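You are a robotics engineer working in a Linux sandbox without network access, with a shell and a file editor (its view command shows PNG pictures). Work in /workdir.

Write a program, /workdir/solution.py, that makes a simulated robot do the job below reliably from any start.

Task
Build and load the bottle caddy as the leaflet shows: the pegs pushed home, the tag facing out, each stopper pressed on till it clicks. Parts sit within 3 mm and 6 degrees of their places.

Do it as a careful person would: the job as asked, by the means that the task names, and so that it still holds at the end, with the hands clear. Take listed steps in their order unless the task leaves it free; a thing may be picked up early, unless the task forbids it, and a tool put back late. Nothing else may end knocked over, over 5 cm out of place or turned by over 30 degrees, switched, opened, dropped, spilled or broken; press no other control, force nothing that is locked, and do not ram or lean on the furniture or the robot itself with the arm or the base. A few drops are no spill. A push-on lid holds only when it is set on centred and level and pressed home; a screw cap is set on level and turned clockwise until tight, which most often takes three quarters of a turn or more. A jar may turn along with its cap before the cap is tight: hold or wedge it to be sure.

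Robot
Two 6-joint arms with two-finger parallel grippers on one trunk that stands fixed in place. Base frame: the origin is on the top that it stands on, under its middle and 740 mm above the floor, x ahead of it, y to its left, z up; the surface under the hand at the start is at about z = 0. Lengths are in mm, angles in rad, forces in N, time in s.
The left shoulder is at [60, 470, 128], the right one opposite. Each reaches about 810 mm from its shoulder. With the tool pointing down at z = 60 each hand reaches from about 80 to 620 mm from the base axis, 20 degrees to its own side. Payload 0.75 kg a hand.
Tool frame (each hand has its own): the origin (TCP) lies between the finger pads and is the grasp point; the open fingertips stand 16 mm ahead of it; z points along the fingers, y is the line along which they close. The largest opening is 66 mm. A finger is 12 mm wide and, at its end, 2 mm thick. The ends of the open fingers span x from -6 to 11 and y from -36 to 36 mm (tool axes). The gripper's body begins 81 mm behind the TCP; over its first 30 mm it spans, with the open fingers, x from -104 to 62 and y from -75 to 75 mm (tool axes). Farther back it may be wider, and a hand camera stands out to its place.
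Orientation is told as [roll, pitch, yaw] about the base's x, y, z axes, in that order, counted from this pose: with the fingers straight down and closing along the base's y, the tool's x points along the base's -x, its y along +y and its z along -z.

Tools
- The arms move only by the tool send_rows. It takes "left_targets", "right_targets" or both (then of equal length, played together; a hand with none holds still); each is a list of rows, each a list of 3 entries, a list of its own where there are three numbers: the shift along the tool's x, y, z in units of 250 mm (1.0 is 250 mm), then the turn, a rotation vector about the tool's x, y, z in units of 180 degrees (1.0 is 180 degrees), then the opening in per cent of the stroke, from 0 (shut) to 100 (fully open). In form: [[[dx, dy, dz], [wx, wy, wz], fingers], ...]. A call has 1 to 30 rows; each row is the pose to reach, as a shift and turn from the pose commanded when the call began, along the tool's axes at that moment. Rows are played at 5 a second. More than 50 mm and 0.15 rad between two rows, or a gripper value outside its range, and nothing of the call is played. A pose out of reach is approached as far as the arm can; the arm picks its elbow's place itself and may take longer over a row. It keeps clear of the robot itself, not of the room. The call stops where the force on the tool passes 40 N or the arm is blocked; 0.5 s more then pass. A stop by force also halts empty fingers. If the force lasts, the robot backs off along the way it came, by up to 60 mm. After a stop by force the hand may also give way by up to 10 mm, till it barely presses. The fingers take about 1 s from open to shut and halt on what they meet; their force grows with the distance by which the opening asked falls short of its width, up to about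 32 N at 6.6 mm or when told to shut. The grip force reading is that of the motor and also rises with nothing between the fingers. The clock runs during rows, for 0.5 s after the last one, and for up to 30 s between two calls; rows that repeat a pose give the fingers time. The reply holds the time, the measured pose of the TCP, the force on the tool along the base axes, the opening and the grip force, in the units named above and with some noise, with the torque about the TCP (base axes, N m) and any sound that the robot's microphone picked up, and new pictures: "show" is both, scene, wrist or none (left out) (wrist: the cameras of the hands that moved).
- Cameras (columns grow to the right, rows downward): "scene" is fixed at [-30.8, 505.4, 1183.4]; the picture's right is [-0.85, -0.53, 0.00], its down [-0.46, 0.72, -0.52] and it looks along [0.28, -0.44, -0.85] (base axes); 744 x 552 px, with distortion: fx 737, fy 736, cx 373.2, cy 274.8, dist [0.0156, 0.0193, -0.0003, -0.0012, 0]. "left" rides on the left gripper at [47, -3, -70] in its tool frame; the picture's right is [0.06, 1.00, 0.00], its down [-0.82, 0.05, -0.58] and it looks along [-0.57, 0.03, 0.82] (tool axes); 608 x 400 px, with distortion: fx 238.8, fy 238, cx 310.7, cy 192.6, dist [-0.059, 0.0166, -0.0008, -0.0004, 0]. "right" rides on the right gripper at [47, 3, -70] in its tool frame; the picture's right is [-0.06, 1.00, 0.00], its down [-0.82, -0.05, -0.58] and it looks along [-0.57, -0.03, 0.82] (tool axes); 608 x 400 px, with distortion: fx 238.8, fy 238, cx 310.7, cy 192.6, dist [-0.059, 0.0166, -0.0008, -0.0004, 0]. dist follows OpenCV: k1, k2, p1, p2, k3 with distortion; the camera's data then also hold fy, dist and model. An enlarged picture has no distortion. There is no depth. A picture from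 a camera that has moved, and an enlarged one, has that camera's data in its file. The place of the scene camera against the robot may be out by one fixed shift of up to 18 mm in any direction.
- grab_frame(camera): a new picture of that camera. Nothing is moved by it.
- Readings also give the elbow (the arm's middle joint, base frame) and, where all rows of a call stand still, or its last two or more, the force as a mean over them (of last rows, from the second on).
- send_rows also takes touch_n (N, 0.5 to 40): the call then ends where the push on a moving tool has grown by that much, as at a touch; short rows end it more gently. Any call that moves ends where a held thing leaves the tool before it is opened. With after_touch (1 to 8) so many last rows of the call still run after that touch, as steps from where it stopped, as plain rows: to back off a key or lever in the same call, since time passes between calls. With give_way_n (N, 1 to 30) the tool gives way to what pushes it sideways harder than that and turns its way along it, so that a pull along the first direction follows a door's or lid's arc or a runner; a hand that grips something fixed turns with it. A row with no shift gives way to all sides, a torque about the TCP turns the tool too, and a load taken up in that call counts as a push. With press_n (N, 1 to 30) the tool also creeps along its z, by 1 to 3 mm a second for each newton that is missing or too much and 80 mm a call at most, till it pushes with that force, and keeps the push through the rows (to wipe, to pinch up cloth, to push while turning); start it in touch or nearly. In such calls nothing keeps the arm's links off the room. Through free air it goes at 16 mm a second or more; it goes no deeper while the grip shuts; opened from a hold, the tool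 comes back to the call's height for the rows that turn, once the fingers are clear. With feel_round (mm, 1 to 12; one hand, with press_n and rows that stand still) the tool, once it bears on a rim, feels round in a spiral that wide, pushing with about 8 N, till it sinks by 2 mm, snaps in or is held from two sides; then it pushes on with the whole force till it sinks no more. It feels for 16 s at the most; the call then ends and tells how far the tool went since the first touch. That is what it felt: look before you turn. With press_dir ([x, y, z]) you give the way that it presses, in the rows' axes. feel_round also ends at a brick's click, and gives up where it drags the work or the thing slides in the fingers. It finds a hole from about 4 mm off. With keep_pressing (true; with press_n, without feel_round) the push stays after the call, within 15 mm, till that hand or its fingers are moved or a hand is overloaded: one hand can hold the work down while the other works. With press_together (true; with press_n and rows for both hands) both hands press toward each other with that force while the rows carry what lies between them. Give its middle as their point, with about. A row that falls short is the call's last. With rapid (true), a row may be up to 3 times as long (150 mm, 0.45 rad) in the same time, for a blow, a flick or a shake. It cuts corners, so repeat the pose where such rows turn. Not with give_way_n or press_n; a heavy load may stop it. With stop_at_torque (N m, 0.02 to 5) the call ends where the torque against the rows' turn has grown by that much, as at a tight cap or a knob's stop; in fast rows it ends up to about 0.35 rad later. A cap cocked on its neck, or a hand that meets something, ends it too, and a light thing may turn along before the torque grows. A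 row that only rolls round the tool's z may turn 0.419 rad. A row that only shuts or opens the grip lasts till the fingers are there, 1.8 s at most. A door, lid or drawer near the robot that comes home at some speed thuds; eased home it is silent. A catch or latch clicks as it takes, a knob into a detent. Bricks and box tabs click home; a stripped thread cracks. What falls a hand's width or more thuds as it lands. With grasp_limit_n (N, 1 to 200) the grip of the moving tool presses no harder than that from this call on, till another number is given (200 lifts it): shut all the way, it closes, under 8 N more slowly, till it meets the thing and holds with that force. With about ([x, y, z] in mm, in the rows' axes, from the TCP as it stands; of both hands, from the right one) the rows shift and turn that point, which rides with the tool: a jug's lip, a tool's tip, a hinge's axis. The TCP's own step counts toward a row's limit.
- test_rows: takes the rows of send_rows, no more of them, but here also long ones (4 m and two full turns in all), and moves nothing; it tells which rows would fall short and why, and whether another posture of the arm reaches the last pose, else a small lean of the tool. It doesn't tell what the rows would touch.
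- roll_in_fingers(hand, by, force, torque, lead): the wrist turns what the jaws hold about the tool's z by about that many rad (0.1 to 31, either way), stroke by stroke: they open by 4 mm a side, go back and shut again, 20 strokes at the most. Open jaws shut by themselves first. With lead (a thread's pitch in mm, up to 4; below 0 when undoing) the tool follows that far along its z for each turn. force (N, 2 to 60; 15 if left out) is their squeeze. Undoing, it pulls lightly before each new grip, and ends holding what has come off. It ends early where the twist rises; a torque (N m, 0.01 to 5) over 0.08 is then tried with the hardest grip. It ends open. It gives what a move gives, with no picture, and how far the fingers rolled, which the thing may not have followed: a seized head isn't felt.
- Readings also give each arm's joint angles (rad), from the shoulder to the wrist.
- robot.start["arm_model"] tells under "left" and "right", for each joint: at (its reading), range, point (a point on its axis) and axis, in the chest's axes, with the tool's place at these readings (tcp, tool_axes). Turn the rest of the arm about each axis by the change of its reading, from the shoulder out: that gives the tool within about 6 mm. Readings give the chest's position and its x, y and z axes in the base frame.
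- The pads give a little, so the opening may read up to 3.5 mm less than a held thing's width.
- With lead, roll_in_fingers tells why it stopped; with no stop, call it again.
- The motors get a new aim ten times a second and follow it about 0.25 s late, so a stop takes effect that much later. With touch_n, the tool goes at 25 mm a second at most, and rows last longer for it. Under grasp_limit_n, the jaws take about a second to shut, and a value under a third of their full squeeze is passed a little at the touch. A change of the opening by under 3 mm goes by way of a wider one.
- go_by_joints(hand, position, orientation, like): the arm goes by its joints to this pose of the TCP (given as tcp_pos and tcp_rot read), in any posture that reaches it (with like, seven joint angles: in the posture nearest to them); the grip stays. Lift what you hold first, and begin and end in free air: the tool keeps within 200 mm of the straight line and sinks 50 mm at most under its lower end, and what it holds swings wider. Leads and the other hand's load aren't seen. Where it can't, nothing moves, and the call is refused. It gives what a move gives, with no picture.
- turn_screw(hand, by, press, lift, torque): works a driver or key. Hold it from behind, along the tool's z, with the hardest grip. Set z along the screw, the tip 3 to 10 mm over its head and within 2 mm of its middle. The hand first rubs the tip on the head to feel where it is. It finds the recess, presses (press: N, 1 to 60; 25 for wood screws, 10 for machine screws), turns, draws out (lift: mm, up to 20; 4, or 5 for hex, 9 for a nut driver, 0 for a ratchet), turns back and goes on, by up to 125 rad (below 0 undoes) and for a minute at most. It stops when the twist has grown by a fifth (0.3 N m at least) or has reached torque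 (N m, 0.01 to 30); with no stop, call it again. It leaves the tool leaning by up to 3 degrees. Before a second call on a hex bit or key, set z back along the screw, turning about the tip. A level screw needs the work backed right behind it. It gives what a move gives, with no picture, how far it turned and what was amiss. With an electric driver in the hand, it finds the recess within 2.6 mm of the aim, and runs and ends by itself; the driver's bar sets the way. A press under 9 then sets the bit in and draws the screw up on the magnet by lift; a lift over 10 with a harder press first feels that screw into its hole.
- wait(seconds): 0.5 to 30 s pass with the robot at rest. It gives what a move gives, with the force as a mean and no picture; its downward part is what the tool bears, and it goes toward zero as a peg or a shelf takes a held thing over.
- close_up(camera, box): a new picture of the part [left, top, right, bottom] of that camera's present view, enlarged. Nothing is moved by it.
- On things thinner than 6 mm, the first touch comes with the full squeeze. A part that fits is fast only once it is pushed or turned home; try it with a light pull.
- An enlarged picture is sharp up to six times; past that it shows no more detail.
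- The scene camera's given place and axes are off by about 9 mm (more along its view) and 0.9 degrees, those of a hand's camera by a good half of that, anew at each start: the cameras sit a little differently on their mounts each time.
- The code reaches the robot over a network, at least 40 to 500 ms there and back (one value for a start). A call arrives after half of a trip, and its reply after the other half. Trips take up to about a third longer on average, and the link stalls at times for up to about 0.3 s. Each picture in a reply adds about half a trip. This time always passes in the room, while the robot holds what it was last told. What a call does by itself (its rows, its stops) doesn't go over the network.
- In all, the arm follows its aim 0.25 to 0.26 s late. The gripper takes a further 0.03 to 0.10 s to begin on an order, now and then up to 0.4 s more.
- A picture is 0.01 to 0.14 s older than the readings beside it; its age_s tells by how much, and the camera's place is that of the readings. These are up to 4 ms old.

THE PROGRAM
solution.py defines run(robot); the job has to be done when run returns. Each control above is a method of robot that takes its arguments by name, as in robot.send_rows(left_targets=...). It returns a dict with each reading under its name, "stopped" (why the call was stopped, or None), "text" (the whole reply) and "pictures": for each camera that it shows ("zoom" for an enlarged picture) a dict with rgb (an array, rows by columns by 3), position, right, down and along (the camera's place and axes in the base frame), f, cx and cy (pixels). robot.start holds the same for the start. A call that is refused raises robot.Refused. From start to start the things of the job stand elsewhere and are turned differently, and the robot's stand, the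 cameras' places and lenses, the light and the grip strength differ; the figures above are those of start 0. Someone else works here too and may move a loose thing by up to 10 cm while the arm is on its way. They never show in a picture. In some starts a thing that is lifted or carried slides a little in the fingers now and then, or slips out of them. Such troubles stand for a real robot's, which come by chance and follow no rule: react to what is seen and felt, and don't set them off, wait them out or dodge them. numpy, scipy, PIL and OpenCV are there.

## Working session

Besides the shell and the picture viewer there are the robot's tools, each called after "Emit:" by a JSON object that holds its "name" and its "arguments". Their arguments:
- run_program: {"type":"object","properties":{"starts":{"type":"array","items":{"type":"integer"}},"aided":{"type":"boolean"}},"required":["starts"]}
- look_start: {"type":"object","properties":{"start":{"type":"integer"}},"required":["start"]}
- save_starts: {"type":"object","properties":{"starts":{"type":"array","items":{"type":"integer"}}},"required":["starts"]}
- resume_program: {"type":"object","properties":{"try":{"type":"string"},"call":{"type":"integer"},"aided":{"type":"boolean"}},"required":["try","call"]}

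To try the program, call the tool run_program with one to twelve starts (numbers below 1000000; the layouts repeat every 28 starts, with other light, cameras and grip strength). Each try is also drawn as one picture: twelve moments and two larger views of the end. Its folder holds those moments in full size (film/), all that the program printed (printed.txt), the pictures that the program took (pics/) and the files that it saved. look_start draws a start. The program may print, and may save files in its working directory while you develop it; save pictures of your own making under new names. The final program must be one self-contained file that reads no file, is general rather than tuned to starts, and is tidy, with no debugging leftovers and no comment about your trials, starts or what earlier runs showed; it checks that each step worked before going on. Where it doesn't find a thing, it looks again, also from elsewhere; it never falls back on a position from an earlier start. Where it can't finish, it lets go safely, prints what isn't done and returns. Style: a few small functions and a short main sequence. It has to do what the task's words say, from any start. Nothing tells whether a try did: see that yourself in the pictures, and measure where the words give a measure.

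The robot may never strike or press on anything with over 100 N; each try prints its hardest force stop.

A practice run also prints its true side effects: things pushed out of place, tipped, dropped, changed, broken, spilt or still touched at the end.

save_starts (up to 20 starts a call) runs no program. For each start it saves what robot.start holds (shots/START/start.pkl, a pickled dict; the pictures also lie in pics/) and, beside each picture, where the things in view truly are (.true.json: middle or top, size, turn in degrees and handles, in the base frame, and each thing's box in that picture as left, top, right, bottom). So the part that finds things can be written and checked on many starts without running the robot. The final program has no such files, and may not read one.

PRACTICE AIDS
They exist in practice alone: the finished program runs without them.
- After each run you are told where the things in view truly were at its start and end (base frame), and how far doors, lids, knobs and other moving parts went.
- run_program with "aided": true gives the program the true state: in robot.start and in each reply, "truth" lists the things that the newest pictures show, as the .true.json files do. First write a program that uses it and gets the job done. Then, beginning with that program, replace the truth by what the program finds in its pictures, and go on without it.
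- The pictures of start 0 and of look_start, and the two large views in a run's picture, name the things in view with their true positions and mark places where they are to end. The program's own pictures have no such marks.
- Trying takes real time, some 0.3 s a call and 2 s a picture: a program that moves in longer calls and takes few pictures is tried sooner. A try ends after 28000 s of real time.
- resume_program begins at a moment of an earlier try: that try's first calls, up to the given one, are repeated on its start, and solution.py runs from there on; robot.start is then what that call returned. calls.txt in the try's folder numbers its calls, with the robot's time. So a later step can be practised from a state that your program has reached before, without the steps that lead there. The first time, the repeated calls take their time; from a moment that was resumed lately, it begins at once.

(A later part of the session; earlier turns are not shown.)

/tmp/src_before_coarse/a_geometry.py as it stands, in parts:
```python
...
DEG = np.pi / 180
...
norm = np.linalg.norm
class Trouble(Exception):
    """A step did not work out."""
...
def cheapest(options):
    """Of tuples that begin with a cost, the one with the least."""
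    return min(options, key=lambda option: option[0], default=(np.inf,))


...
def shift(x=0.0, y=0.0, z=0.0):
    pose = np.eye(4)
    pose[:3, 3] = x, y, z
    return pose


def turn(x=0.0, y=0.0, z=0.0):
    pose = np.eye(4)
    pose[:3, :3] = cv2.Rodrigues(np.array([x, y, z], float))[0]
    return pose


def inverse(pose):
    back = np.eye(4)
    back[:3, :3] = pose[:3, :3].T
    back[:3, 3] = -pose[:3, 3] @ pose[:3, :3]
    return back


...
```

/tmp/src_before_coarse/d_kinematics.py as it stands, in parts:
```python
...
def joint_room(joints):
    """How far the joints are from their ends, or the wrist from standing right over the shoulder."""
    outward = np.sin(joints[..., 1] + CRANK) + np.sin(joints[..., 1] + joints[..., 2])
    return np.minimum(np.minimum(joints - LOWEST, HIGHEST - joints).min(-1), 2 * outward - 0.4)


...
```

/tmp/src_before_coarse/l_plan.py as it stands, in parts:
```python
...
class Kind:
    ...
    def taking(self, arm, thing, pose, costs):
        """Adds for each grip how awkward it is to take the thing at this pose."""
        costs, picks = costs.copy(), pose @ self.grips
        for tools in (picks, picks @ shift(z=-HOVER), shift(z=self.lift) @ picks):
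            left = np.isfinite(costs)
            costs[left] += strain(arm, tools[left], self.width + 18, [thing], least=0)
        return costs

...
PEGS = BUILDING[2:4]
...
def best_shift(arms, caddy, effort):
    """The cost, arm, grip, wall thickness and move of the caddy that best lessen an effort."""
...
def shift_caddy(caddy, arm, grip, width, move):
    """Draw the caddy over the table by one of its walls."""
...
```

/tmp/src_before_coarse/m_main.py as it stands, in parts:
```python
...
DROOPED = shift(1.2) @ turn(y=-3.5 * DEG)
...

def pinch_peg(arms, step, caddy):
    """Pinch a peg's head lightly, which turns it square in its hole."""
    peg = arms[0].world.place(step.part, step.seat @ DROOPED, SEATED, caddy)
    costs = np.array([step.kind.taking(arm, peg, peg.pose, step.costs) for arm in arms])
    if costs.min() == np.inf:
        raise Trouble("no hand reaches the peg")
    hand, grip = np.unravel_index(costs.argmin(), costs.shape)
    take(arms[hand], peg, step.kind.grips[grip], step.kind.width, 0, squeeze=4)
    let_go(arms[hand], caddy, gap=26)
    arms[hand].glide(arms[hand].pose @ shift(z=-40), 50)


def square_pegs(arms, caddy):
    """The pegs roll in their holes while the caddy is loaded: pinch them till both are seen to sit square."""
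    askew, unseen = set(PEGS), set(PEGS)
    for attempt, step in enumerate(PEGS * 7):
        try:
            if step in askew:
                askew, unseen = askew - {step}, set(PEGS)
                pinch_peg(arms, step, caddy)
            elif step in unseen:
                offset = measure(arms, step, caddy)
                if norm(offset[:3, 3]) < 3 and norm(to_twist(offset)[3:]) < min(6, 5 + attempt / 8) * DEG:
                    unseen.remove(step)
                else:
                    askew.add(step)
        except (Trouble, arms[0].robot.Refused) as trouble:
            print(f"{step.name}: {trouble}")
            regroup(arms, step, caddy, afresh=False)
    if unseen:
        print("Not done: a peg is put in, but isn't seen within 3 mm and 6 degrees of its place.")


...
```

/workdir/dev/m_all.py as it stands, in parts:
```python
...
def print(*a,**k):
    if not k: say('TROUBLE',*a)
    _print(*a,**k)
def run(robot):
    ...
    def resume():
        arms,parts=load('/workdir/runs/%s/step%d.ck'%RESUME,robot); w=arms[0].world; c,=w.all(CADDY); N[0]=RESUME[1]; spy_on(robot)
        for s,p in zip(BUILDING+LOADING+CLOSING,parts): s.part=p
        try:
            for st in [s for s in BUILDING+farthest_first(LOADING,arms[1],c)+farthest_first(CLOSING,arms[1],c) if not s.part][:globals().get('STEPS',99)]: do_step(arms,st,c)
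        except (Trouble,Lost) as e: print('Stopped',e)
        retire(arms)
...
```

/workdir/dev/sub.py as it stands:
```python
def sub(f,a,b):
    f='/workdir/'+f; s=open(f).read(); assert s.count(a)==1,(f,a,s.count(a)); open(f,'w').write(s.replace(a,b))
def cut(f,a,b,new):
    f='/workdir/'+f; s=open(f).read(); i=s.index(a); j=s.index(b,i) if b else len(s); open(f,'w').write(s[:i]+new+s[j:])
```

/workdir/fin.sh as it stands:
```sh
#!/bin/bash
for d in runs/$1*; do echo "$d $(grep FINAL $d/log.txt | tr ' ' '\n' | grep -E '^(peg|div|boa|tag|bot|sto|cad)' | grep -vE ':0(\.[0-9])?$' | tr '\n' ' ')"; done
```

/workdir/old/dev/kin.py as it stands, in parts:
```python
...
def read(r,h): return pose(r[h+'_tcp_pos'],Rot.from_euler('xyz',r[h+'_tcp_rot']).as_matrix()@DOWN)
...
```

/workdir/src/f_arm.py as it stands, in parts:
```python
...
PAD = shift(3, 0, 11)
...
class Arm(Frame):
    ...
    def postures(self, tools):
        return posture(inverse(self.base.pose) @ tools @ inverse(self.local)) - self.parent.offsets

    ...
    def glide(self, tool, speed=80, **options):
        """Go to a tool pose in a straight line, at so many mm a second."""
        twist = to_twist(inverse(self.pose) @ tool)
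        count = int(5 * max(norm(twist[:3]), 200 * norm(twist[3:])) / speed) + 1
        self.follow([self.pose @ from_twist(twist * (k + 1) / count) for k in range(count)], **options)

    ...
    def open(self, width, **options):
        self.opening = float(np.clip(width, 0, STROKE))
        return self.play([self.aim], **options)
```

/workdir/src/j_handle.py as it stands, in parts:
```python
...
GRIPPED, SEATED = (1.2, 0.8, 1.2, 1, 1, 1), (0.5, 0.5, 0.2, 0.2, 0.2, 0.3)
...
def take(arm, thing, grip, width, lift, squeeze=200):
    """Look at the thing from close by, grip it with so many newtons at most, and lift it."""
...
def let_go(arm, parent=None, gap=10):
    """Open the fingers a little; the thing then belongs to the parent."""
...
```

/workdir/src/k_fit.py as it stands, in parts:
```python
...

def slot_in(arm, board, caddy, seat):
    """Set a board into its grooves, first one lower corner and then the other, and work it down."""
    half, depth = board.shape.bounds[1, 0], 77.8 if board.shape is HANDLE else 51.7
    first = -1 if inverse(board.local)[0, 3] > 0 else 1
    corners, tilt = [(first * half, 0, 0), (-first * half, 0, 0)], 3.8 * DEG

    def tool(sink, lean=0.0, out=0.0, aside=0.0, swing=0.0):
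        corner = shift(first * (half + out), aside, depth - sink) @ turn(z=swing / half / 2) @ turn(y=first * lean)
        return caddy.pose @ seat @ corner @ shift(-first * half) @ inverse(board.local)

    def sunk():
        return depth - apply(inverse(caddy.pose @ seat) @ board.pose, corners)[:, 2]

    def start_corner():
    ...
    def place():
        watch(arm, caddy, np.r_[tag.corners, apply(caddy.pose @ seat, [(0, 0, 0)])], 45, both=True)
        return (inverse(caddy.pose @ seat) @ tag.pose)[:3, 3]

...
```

```bash
cd /workdir; cat > /tmp/e5.py <<'EOF'
exec(open('/workdir/dev/sub.py').read())
cut('src/m_main.py','def pinch_peg(','def square_pegs(','''def best_pinch(arms, step):
    """The cost, arm and grip that best reach a peg in its hole."""
    rated = {arm: step.kind.taking(arm, step.part, step.part.pose, step.costs) for arm in arms}
    return cheapest((costs.min(), arm, step.kind.grips[costs.argmin()]) for arm, costs in rated.items())


def pinch_peg(arms, step, caddy):
    """Pinch a peg's head lightly, which turns it square in its hole; first draw the caddy nearer if need be."""
    def effort():
        return max(best_pinch(arms, each)[0] for each in PEGS)

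    for each in PEGS:
        arms[0].world.place(each.part, each.seat @ DROOPED, SEATED, caddy)
    _, *shove = best_shift(arms, caddy, effort) if effort() == np.inf else (0,)
    if shove:
        shift_caddy(caddy, *shove)
    cost, arm, grip = best_pinch(arms, step)
    if cost == np.inf:
        raise Trouble("no hand reaches the peg")
    take(arm, step.part, grip, step.kind.width, 0, squeeze=4)
    let_go(arm, caddy, gap=26)
    arm.glide(arm.pose @ shift(z=-40), 50)


''')
sub('src/k_fit.py','''    first = -1 if inverse(board.local)[0, 3] > 0 else 1
    corners, tilt = [(first * half, 0, 0), (-first * half, 0, 0)], 3.8 * DEG
''','''    first = leading_end(arm, board, caddy.pose @ seat @ shift(z=depth))
    corners, tilt = [(first * half, 0, 0), (-first * half, 0, 0)], 3.8 * DEG
''')
sub('src/k_fit.py','''def slot_in(''','''def leading_end(arm, board, pose):
    """The end of a board to dip first: that far from the grip, or else the one that leaves the arm more reach."""
    grip = inverse(board.local)
    return max((1, -1), key=lambda end: (joint_room(arm.postures(pose @ turn(y=4 * end * DEG) @ grip))
                                         - end * ((grip @ PAD)[0, 3] / 40) ** 3))


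def slot_in(''')
sub('dev/m_all.py','''        except (Trouble,Lost) as e: print('Stopped',e)''','''            square_pegs(arms,c)
        except (Trouble,Lost) as e: print('Stopped',e)''')
EOF
python3 /tmp/e5.py; echo "RESUME=('035_start266',12)" > dev/m_r.py; grep step12 runs/035_start266/ck.txt; ./build.sh dev/m_common.py dev/m_all.py dev/m_r.py
```

```text
step12 720
```

Emit:
{"name": "resume_program", "arguments": {"try": "035_start266", "call": 720, "aided": true}}

```text
start 266: the program ran to its end; ended at 1432 s after 101 calls; force stops 0; side effects: none; picture: runs/036_start266/film.png
truly, at the start (base frame, mm): bottle caddy middle [410.0, -51.0, 43.0], turned 145.0 degrees; cross divider middle [249.0, 175.0, 41.0], turned 36.0 degrees; handle board middle [294.0, 207.0, 92.0], turned -54.0 degrees; chalk tag middle [209.0, 146.0, 39.0], turned -54.0 degrees; locking peg middle [239.0, 334.0, 9.0], turned 160.0 degrees; locking peg middle [408.0, 307.0, 9.0], turned -126.0 degrees; small brown bottle middle [353.0, -217.0, 89.0], turned -61.0 degrees; small brown bottle middle [173.0, -244.0, 89.0], turned 98.0 degrees; small green bottle middle [342.0, -521.0, 89.0], turned 171.0 degrees; small green bottle middle [510.0, -327.0, 89.0], turned 45.0 degrees; yellow stopper middle [273.0, -481.0, 14.0], turned 28.0 degrees; yellow stopper middle [97.0, -288.0, 14.0], turned 36.0 degrees; white stopper middle [293.0, -293.0, 14.0], turned 88.0 degrees; white stopper middle [137.0, -58.0, 14.0], turned -112.0 degrees; slotted board stand middle [253.0, 178.0, 15.0], turned -54.0 degrees; stopper block middle [338.0, -415.0, 8.0], turned -90.0 degrees
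truly, at the end (base frame, mm): bottle caddy middle [387.0, -30.0, 43.0], turned 136.0 degrees; cross divider middle [385.0, -33.0, 41.0], turned -44.0 degrees; handle board middle [384.0, -33.0, 92.0], turned -44.0 degrees; chalk tag middle [441.0, 26.0, 53.0], turned 136.0 degrees; locking peg middle [439.0, -85.0, 68.0], turned 136.0 degrees; locking peg middle [331.0, 19.0, 68.0], turned -44.0 degrees; small brown bottle middle [434.0, -28.0, 97.0], turned -3.0 degrees; small brown bottle middle [334.0, -35.0, 97.0], turned 68.0 degrees; small green bottle middle [382.0, 16.0, 97.0], turned -171.0 degrees; small green bottle middle [384.0, -81.0, 97.0], turned 59.0 degrees; yellow stopper middle [434.0, -28.0, 191.0], turned -43.0 degrees; white stopper middle [382.0, 16.0, 191.0], turned -52.0 degrees; stopper block middle [338.0, -415.0, 8.0], turned -90.0 degrees; dial thermometer middle [338.0, 725.0, 43.0], turned -90.0 degrees; thermometer block middle [338.0, 725.0, 33.0], turned -90.0 degrees; slotted board stand middle [253.0, 178.0, 15.0], turned -55.0 degrees
peg: no hand reaches the peg
```

```bash
cd /workdir; ./fin.sh 036; sed -n '/^RESULT yellow/,$p' runs/036_start266/log.txt | grep -v "^settle" | cut -c1-130 | head -70
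```

```text
runs/036_start266 tag:3 peg:4 peg:4 
RESULT yellow stopper [ 0.9 0.5 -0.7 -0. -0.9 -0. ] ['snap'] TRUE topper tilt 0 yaw -123.0 z [177.0, 205.0]
SHIFT_CADDY left [ 71. -70. 82.] [-19. 1. -17.]
TAKE left caddy [404. -50. 43.] c752
o10 c756 caddy 0.77 0.76 0.76 /217 s1.4 [-0. 0.8 -0.8 -0.2 -0.2 -0. ]  
o11 c758 caddy 0.85 /125 s1.0 [-0.1 0.1 -0.1 0. -0.2 -0. ]  
c762 F [-2. 3. 2.] 
c763 F [-11. 10. 0.] 
c764 F [-11. 11. 0.] 
o12 c766 caddy 0.76 0.76 0.76 /219 s0.6 [-4.4 -2.9 -0.3 0. -0.1 2.4]  
TROUBLE peg: no hand reaches the peg
SHIFT_CADDY left [ 71. -70. 82.] [-11. 16. -11.]
TAKE left caddy [393. -47. 43.] c768
o13 c771 caddy 0.79 0.79 0.78 /252 s0.6 [-0. 0.2 -0.2 0.1 -0.1 0. ]  
o14 c773 caddy 0.91 /197 s0.7 [ 0.1 0. -0.2 -0.1 -0.1 -0. ]  
c776 F [ 6. -3. 8.] 
c777 F [-12. 8. -0.] 
c778 F [-13. 10. -0.] 
o15 c780 caddy 0.81 /219 s0.5 [-1.7 -1.1 -0.3 0. -0.1 0.9]  
TAKE left peg [332. 18. 68.] c780
o16 c783 caddy 0.93 /94 s1.0 [ 0.2 -0.1 -0.1 -0. 0.2 0.2]  
o16 c783 peg 0.28 /92 s1.7 [-0.3 -0.2 -1.3 0.3 -0. 0.2] NOT SEEN 
o17 c785 caddy 0.94 /99 s0.9 [-0.1 0. 0.5 0. 0.2 -0.1]  
o17 c785 peg 0.28 /80 s2.3 [-0.5 -1.3 -1.3 0.3 -0. 0.1] NOT SEEN 
c788 F [-4. 7. 0.] 
LET_GO peg tool y in caddy [ 0. -1.] [ 53.5 -36.3 -109.7]
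c789 F [-4. 7. -0.] rel [ 53.3 -36.4 -109.6 123.3 -0.4 -131.1]
o18 c794 caddy 0.97 /253 s0.8 [ 1. 0.2 0.4 -0.1 -0.2 -0.1]  
o18 c794 peg 0.86 /86 s2.5 [ 0.8 0.7 -1.4 1.2 -0.9 -14.2]  
RESULT peg [ 1.3 0.7 -1.7 1.5 -4. -14.1] ['snap'] TRUE ng peg tilt 15 yaw 134.0 z [55.0, 80.0]
o19 c798 caddy 0.92 /253 s0.8 [-0.3 -0.5 -0. 0. 0.2 0.1]  
o19 c798 peg 0.78 0.83 /71 s1.2 [ 3.1 0.7 1.8 -0.3 4.5 -1.1]  
RESULT peg [ 1.2 0.5 -0.4 -0.5 -3.5 -0.8] ['snap'] TRUE ng peg tilt 4 yaw -44.0 z [57.0, 78.0]
TAKE right peg [437. -86. 68.] c798
o20 c802 caddy 0.95 /145 s0.6 [ 0.6 -0. 0.4 0. -0.2 0. ]  
o20 c802 peg 0.39 /82 s2.3 [-0.2 -0.1 -1.6 -0.3 -0. -0.2] NOT SEEN 
o21 c804 caddy 0.94 /122 s0.3 [-0.1 0.2 0. 0. -0. 0. ]  
o21 c804 peg 0.25 /80 s2.2 [ 0.2 1. -1.1 -0. -0.1 -0.1] NOT SEEN 
c808 F [4. 2. 0.] 
LET_GO peg tool y in caddy [-0. 1.] [-120.5 -37.3 -109.7]
c809 F [3. 2. 0.] rel [-120.9 -37.6 -109.9 -0. 86.6 -0.1]
o22 c813 caddy 0.95 /200 s0.9 [-0.2 -0.3 -0.1 0. 0.2 0.1]  
o22 c813 peg 0.85 /93 s1.3 [ 0.7 0.6 0.2 0.4 0.1 -0. ]  
RESULT peg [ 1.2 0.6 -0.3 0.4 -3.4 -0.2] ['snap'] TRUE ng peg tilt 4 yaw -44.0 z [57.0, 78.0]
o23 c817 caddy 0.96 /259 s0.9 [ 0.5 0.4 0.2 -0. -0.2 0. ]  
o23 c817 peg 0.81 /88 s1.5 [ 1. 0.1 -1.2 -0.3 -0.4 -0. ]  
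RESULT peg [ 1.3 0.3 -1.7 -0.5 -3.7 0.3] ['snap'] TRUE ng peg tilt 4 yaw 136.0 z [57.0, 78.0]
== end 818 cpu 12
FINAL cad:0 div:0 boa:0 tag:3 peg:4 peg:4 bot:0 bot:0 bot:0 bot:0 sto:0 sto:0 sto:0 blo:0 sta:0 the:0 blo:0
```

```bash
cd /workdir; ls runs/035_start258 | grep -v "^o_\|\.ck$"; grep -E "^== |RESULT.*(bottle|stopper)| at \[|TAKE.*peg" runs/035_start258/log.txt | sed -n '/== 5/,$p' | cut -c1-120
```

```text
calls.txt
ck.txt
film
film.png
log.txt
pics
printed.txt
solution.py
stock.pkl
survey.pkl
touch.pkl
== 5 bottle 277 cpu 66
o71 c322 bottle 0.84 /116 s1.7 [-1.2 0.5 1. 0.1 -0.2 -0. ]  at [ 4. -0.7]
o72 c333 bottle 0.82 /122 s1.9 [-0.3 0.8 1.1 0.2 -0.2 -0. ]  at [3. 1.3]
o73 c344 bottle 0.82 /116 s1.4 [-1.1 2. 0.7 0.1 -0.1 0. ]  at [ 2.8 -0.7]
o74 c355 bottle 0.79 /116 s1.7 [ 2.4 0.4 0.9 0.2 -0. 0. ]  at [-1.9 1.1]
o75 c366 bottle 0.80 /118 s1.6 [ 1.3 0.9 0.8 0.2 -0. 0. ]  at [-0.5 0. ]
o76 c368 bottle 0.86 /143 s1.3 [0.8 0.7 0.6 0.2 0.1 0. ]  at [-0.4 0.1]
RESULT green bottle [ 0.4 -0.1 0. 0.2 0.1 -0.2] [] TRUE bottle tilt 0 yaw -64.0 z [8.0, 186.0]
== 6 bottle 368 cpu 72
o86 c414 bottle 0.83 /118 s2.5 [-1.5 0.5 1.3 -0.3 0.3 0. ]  at [ 2.3 -0.1]
o87 c421 bottle 0.82 /116 s2.4 [ 1.3 -2.1 1. -0.3 0.3 0. ]  at [-0.8 -2.1]
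o88 c432 bottle 0.82 /120 s2.0 [-0.5 -1.4 0.9 -0.3 0.3 0. ]  at [ 0.6 -0.9]
o89 c434 bottle 0.77 0.77 /154 s1.4 [-0.9 -0.8 0.5 -0.1 0.3 0. ]  at [ 0.7 -0.9]
RESULT brown bottle [0.9 0.7 0. 0.1 0.1 0. ] [] TRUE bottle tilt 0 yaw 30.0 z [8.0, 186.0]
== 7 bottle 434 cpu 77
o99 c478 bottle 0.82 /87 s1.6 [-3.9 2.3 0.2 0.1 -0. -0. ]  at [-2.6 -3.3]
o100 c489 bottle 0.86 /71 s1.4 [ 2.9 -2. 0.4 0.2 -0. -0. ]  at [2.8 2.4]
o101 c496 bottle 0.81 /85 s0.6 [-0.7 -0.5 0.4 -0. 0.1 0. ]  at [-0.3 -1.4]
o102 c498 bottle 0.81 /85 s0.6 [ 0.2 -0. 0.4 0.1 -0. -0. ]  at [-0.4 -1.3]
RESULT brown bottle [-1.3 -0.3 -0. 0. -0. 0.3] [] TRUE bottle tilt 0 yaw 42.0 z [8.0, 186.0]
== 8 bottle 498 cpu 82
o112 c543 bottle 0.76 /114 s1.6 [-0.3 -0.7 0.7 0.1 0.4 -0. ]  at [-0.8 0.2]
o113 c545 bottle 0.86 /149 s0.9 [-0.7 -0.4 0.3 -0.1 0.2 -0. ]  at [-0.9 0.4]
RESULT green bottle [ 0.6 -0.8 0. -0. 0. -0.2] [] TRUE bottle tilt 0 yaw -38.0 z [8.0, 186.0]
== 9 stopper 545 cpu 87
o118 c563 bottle 0.78 /86 s1.7 [ 1.4 1.5 1.4 -0.3 0.3 0.9]  at [-0.6 -0.4]
o119 c564 bottle 0.74 /57 s1.7 [ 0.8 0.4 1.1 -0.1 0. 0. ]  at [-1.4 -1.2]
o120 c566 bottle 0.74 /87 s1.3 [ 0. 0. 0.7 -0.1 0.1 -0.1]  at [-1.1 -1. ]
o121 c567 bottle 0.64 /66 s1.3 [ 0.4 0.1 0.7 0. -0.1 -0. ]  at [-1.5 -1. ]
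o122 c586 bottle 0.59 /59 s1.6 [-0.7 -0.4 0.2 -0.2 0.1 -0.1] NOT SEEN at [-1.5 -1.1]
o123 c589 bottle 0.68 /47 s1.3 [-1.2 -0.3 1.4 -0. 0.3 0.1]  at [-1.4 -1. ]
RESULT white stopper [-0.4 -0.2 -0.9 -0.1 -0.2 0. ] ['snap'] TRUE topper tilt 0 yaw 86.0 z [177.0, 205.0]
== 10 stopper 589 cpu 90
o128 c606 bottle 0.77 /92 s1.3 [ 1.4 -0.4 -0.3 -0.3 -0.1 -0.4]  at [ 0. -1.3]
o129 c607 bottle 0.84 /25 s1.8 [-0.4 -2.2 1.2 -0.1 -0.1 0. ]  at [-0.4 -1.4]
o130 c609 bottle 0.80 /93 s0.8 [ 1.1 0.5 -0.1 -0.1 -0.1 -0.3]  at [-0.1 -1.9]
o131 c610 bottle 0.89 /37 s2.1 [ 0.5 -1.2 1.1 0. -0.2 0.1]  at [-0.3 -2. ]
o132 c620 bottle 0.76 /51 s1.2 [-0.3 0.4 0.2 -0. -0.1 0. ]  at [-0.3 -1.5]
RESULT yellow stopper [ 0.3 -0. -1.2 -0.1 -0.3 0. ] ['snap'] TRUE topper tilt 0 yaw 131.0 z [177.0, 205.0]
== 11 stopper 620 cpu 93
o137 c637 bottle 0.92 /50 s1.1 [-0.5 0.2 0.9 -0.1 0.3 0. ]  at [-0.3 -1.4]
o138 c638 bottle 0.51 /55 s0.8 [-0.9 -0. -0.1 -0. 0.1 -0. ] NOT SEEN at [-0.2 -1. ]
o139 c640 bottle 0.92 /49 s1.4 [-0. 1. 0.7 -0.1 0.2 -0. ]  at [-0. -0.7]
o140 c641 bottle 0.55 /69 s1.5 [ 0.6 -0.4 -0.2 0. -0.4 0.1] NOT SEEN at [-0.1 -0.5]
o141 c658 bottle 0.64 /36 s4.0 [-1. 2.7 0.1 0. 0. -0.2] NOT SEEN at [-0.4 -0.4]
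o142 c661 bottle 0.59 /44 s2.7 [-1.5 3.3 -1.1 0.3 0. -0.3] NOT SEEN at [-0.4 -0.4]
o143 c667 bottle 0.73 /52 s1.6 [-0.4 1.3 -1. 0.1 -0.3 -0.2]  at [-0.4 -0.3]
RESULT yellow stopper [ 0.6 -0.2 -0.8 -0.1 -0.1 0. ] ['snap'] TRUE topper tilt 0 yaw -110.0 z [177.0, 205.0]
== 12 stopper 667 cpu 98
o148 c685 bottle 0.80 /100 s0.9 [-0.5 0.2 0.6 0. -0.1 -0. ]  at [-0.6 0.2]
o149 c686 bottle 0.00 /0 s0.0 [0. 0. 0. 0. 0. 0.] NOT SEEN at [-0.5 0.1]
o150 c688 bottle 0.80 /100 s0.7 [-0.2 -0. 0.4 -0. -0. 0. ]  at [-0.5 -0. ]
o151 c689 bottle 0.00 /0 s0.0 [0. 0. 0. 0. 0. 0.] NOT SEEN at [-0.4 0. ]
o152 c701 bottle 0.69 /64 s0.9 [ 0.3 -0. 0.2 0.1 -0.1 -0. ]  at [-0.4 -0.1]
RESULT white stopper [ 0.4 -0.1 -0.4 0.2 -0.9 0. ] ['snap'] TRUE topper tilt 0 yaw -63.0 z [177.0, 205.0]
TAKE right peg [357. 10. 68.] c701
TAKE left peg [422. 144. 68.] c712
== end 733 cpu 105
```

```bash
cd /workdir; cat > dev/ev.py <<'EOF'
# lines: start caddy(x y yaw) divider(x y) handle(x y) brown brown green green
import sys,numpy as np
for l in sys.stdin:
    v=np.array(l.split(),float); a=np.radians(v[3]); R=np.array([[np.cos(a),-np.sin(a)],[np.sin(a),np.cos(a)]])
    c=(v[1:3]+R@(0,3.8)+v[4:6]+v[6:8])/3; B=(v[8:].reshape(-1,2)-c)@R; off=B-np.sign(B)*(33.5,36.5)
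    print(int(v[0]),'colours ok' if list(np.sign(B).prod(1))==[1,1,-1,-1] else 'WRONG',np.linalg.norm(off,axis=1).round(1))
EOF
python3 dev/ev.py <<'EOF'
242 156 48 88 153 48 152 48 117 82 189 12 114 18 190 81
253 238 19 153 236 15 237 15 189 -1 283 33 223 63 248 -32
254 191 61 -96 195 61 195 60 230 25 162 96 235 90 156 32
255 227 -13 -104.4 230 -14 230 -14 204 27 258 -55 276 11 188 -37
256 274 77 112.3 270 75 270 74 224 94 317 58 291 120 248 29
257 208 23 -102 212 23 212 23 243 -15 183 65 255 49 170 0
258 403 124 91 399 123 399 124 362 155 437 92 434 156 364 87
259 256 -8 -134 259 -10 259 -10 263 -58 256 40 310 -9 209 -10
261 376 27 78.3 372 28 372 27 343 68 401 -13 329 4 413 53
262 200 59 -140 203 56 203 57 202 7 206 105 154 64 251 50
263 282 95 -89.3 285 96 286 96 323 61 249 127 250 61 323 128
264 255 -36 -121 258 -37 258 -38 241 10 272 -84 210 -46 307 -28
257 198 29 -118 201 27 201 28 218 -19 185 76 153 14 249 40
258 395 76 63.7 392 78 392 78 372 123 407 29 439 90 344 64
265 357 39 -72.3 361 40 361 40 316 62 407 17 337 -2 385 81
266 404 -48 156 402 -52 402 -52 447 -31 356 -71 383 -5 418 -97
267 299 44 -155.3 300 40 300 40 285 -6 315 87 345 22 254 62
268 309 98 -101 313 97 312 98 282 137 343 56 355 122 270 71
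269 158 0 61.7 155 2 155 2 139 49 171 -44 203 13 106 -6
271 233 -12 -21 235 -8 235 -8 190 -30 279 15 217 38 252 -54
272 371 31 -75 375 32 375 32 419 11 330 55 401 74 347 -8
273 194 54 40 191 57 191 57 194 106 189 7 241 52 142 65
274 239 23 -81 243 24 243 23 201 52 284 -2 274 60 213 -14
275 221 -39 -139 224 -42 224 -42 224 7 223 -92 174 -38 274 -47
EOF
grep -n "BOTTLE\|STOPPER" src/b_shapes.py | head; sed -n '/^def bottle/,/^$/p;/^BOTTLES/,+8p' src/b_shapes.py | head -30
```

```text
242 colours ok [0.8 1.8 2.3 0.8]
253 colours ok [1.5 0.5 0.2 1.8]
254 colours ok [2.8 1.7 0.3 1.3]
255 colours ok [1.  0.9 2.6 1.5]
256 colours ok [2.  0.5 0.4 1.5]
257 colours ok [3.5 1.9 1.2 2.6]
258 colours ok [1.5 1.5 2.  2.7]
259 colours ok [2.  0.8 2.9 1.1]
261 colours ok [0.3 0.4 1.9 1.6]
262 colours ok [1.4 1.3 1.2 0.9]
263 colours ok [1.7 1.8 0.9 2.1]
264 colours ok [3.1 1.2 1.6 0.5]
257 colours ok [0.5 1.9 1.  0.2]
258 colours ok [2.3 3.8 1.8 0.3]
265 colours ok [1.1 2.5 1.2 2.1]
266 colours ok [1.3 0.9 3.4 1.8]
267 colours ok [1.  0.5 1.3 2.7]
268 colours ok [1.2 1.9 1.4 0.6]
269 colours ok [0.5 0.9 1.1 4.3]
271 colours ok [0.5 1.1 0.4 1. ]
272 colours ok [1.9 1.  0.5 2.2]
273 colours ok [0.8 0.5 1.6 1.6]
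274 colours ok [1.3 1.9 2.3 1.5]
275 colours ok [1.3 0.7 1.7 1.1]
167:BOTTLES = {glass: bottle_shape(glass) for glass in (BROWN, GREEN)}
168:STOPPERS = {cap: stopper_shape(cap) for cap in (YELLOW, WHITE)}
def bottle_shape(glass):
    return Shape(profile=[(0, 0, glass), (26, 0, glass), (27.5, 2.5, glass), (27.6, 55.4, glass), (27.9, 95.3, WHITE),
                          (26.7, 101, glass), (24.1, 110, glass), (15.3, 126.5, glass), (12, 163, glass),
                          (13.3, 165, glass), (13.3, 177.8, glass), (0, 177.8, glass)])

BOTTLES = {glass: bottle_shape(glass) for glass in (BROWN, GREEN)}
STOPPERS = {cap: stopper_shape(cap) for cap in (YELLOW, WHITE)}
LEAFLET = Shape(block((-210, 210), (0, 3), (0, 297), WHITE), spacing=8)
LEAFLET_FOOT = Shape(block((-210, 210), (0, 190), (0, 2), WHITE), spacing=8)
ROOM = Shape(block((-2000, 0), (-2000, 2000), (-500, 0), TABLE) + block((0, 500), (-2000, 2000), (0, 900), TABLE)
             + block((-2000, 0), (660, 2000), (0, 200), TABLE, "y"), spacing=4000)
POST = Shape(profile=[(0, 0, SLATE), (50, 0, WHITE), (50, 45, WHITE), (35, 110, SLATE), (0, 110, SLATE)])
POLE = Shape(block((-18, 18), (-18, 18), (0, 900), SLATE), spacing=300)
FOOT = Shape(profile=[(0, 0, SLATE), (105, 0, SLATE), (105, 12, SLATE), (68, 13, SLATE), (62, 80, SLATE),
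```

```bash
cd /workdir && wc -l src/* dev/*.py && cat build.sh
```

```text
   113 src/a_geometry.py
   176 src/b_shapes.py
   156 src/c_vision.py
   101 src/d_kinematics.py
    88 src/e_world.py
   337 src/f_arm.py
    74 src/g_look.py
   251 src/h_find.py
   154 src/j_handle.py
   248 src/k_fit.py
   246 src/l_plan.py
   308 src/m_main.py
    83 dev/base.py
    11 dev/d0.py
    15 dev/d1.py
     7 dev/d10.py
    15 dev/d11.py
    22 dev/d2.py
     2 dev/d3.py
    17 dev/d4.py
    10 dev/d5.py
     9 dev/d6.py
    22 dev/d7.py
    12 dev/d8.py
    27 dev/d9.py
     6 dev/ev.py
    18 dev/fake.py
    33 dev/m_all.py
    14 dev/m_body.py
    54 dev/m_common.py
    25 dev/m_div.py
    27 dev/m_gap.py
    19 dev/m_peg.py
    50 dev/m_peg2.py
     1 dev/m_r.py
    17 dev/p1.py
    30 dev/p2.py
     9 dev/s1.py
    18 dev/s2.py
    10 dev/s3.py
     4 dev/sub.py
    51 dev/t1.py
    12 dev/t2.py
     6 dev/t3.py
    14 dev/t4.py
    20 dev/t5.py
    20 dev/t6.py
    15 dev/t7.py
    18 dev/unused.py
  2995 total
#!/bin/bash
# build.sh [dev main]: solution.py from src (and a practice main, if given)
cd /workdir; cat src/*.py > solution.py
if [ -n "$1" ]; then sed -n '/^#DEV/,$p' dev/base.py >> solution.py; cat "$@" >> solution.py; fi
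python3 -m py_compile solution.py
```

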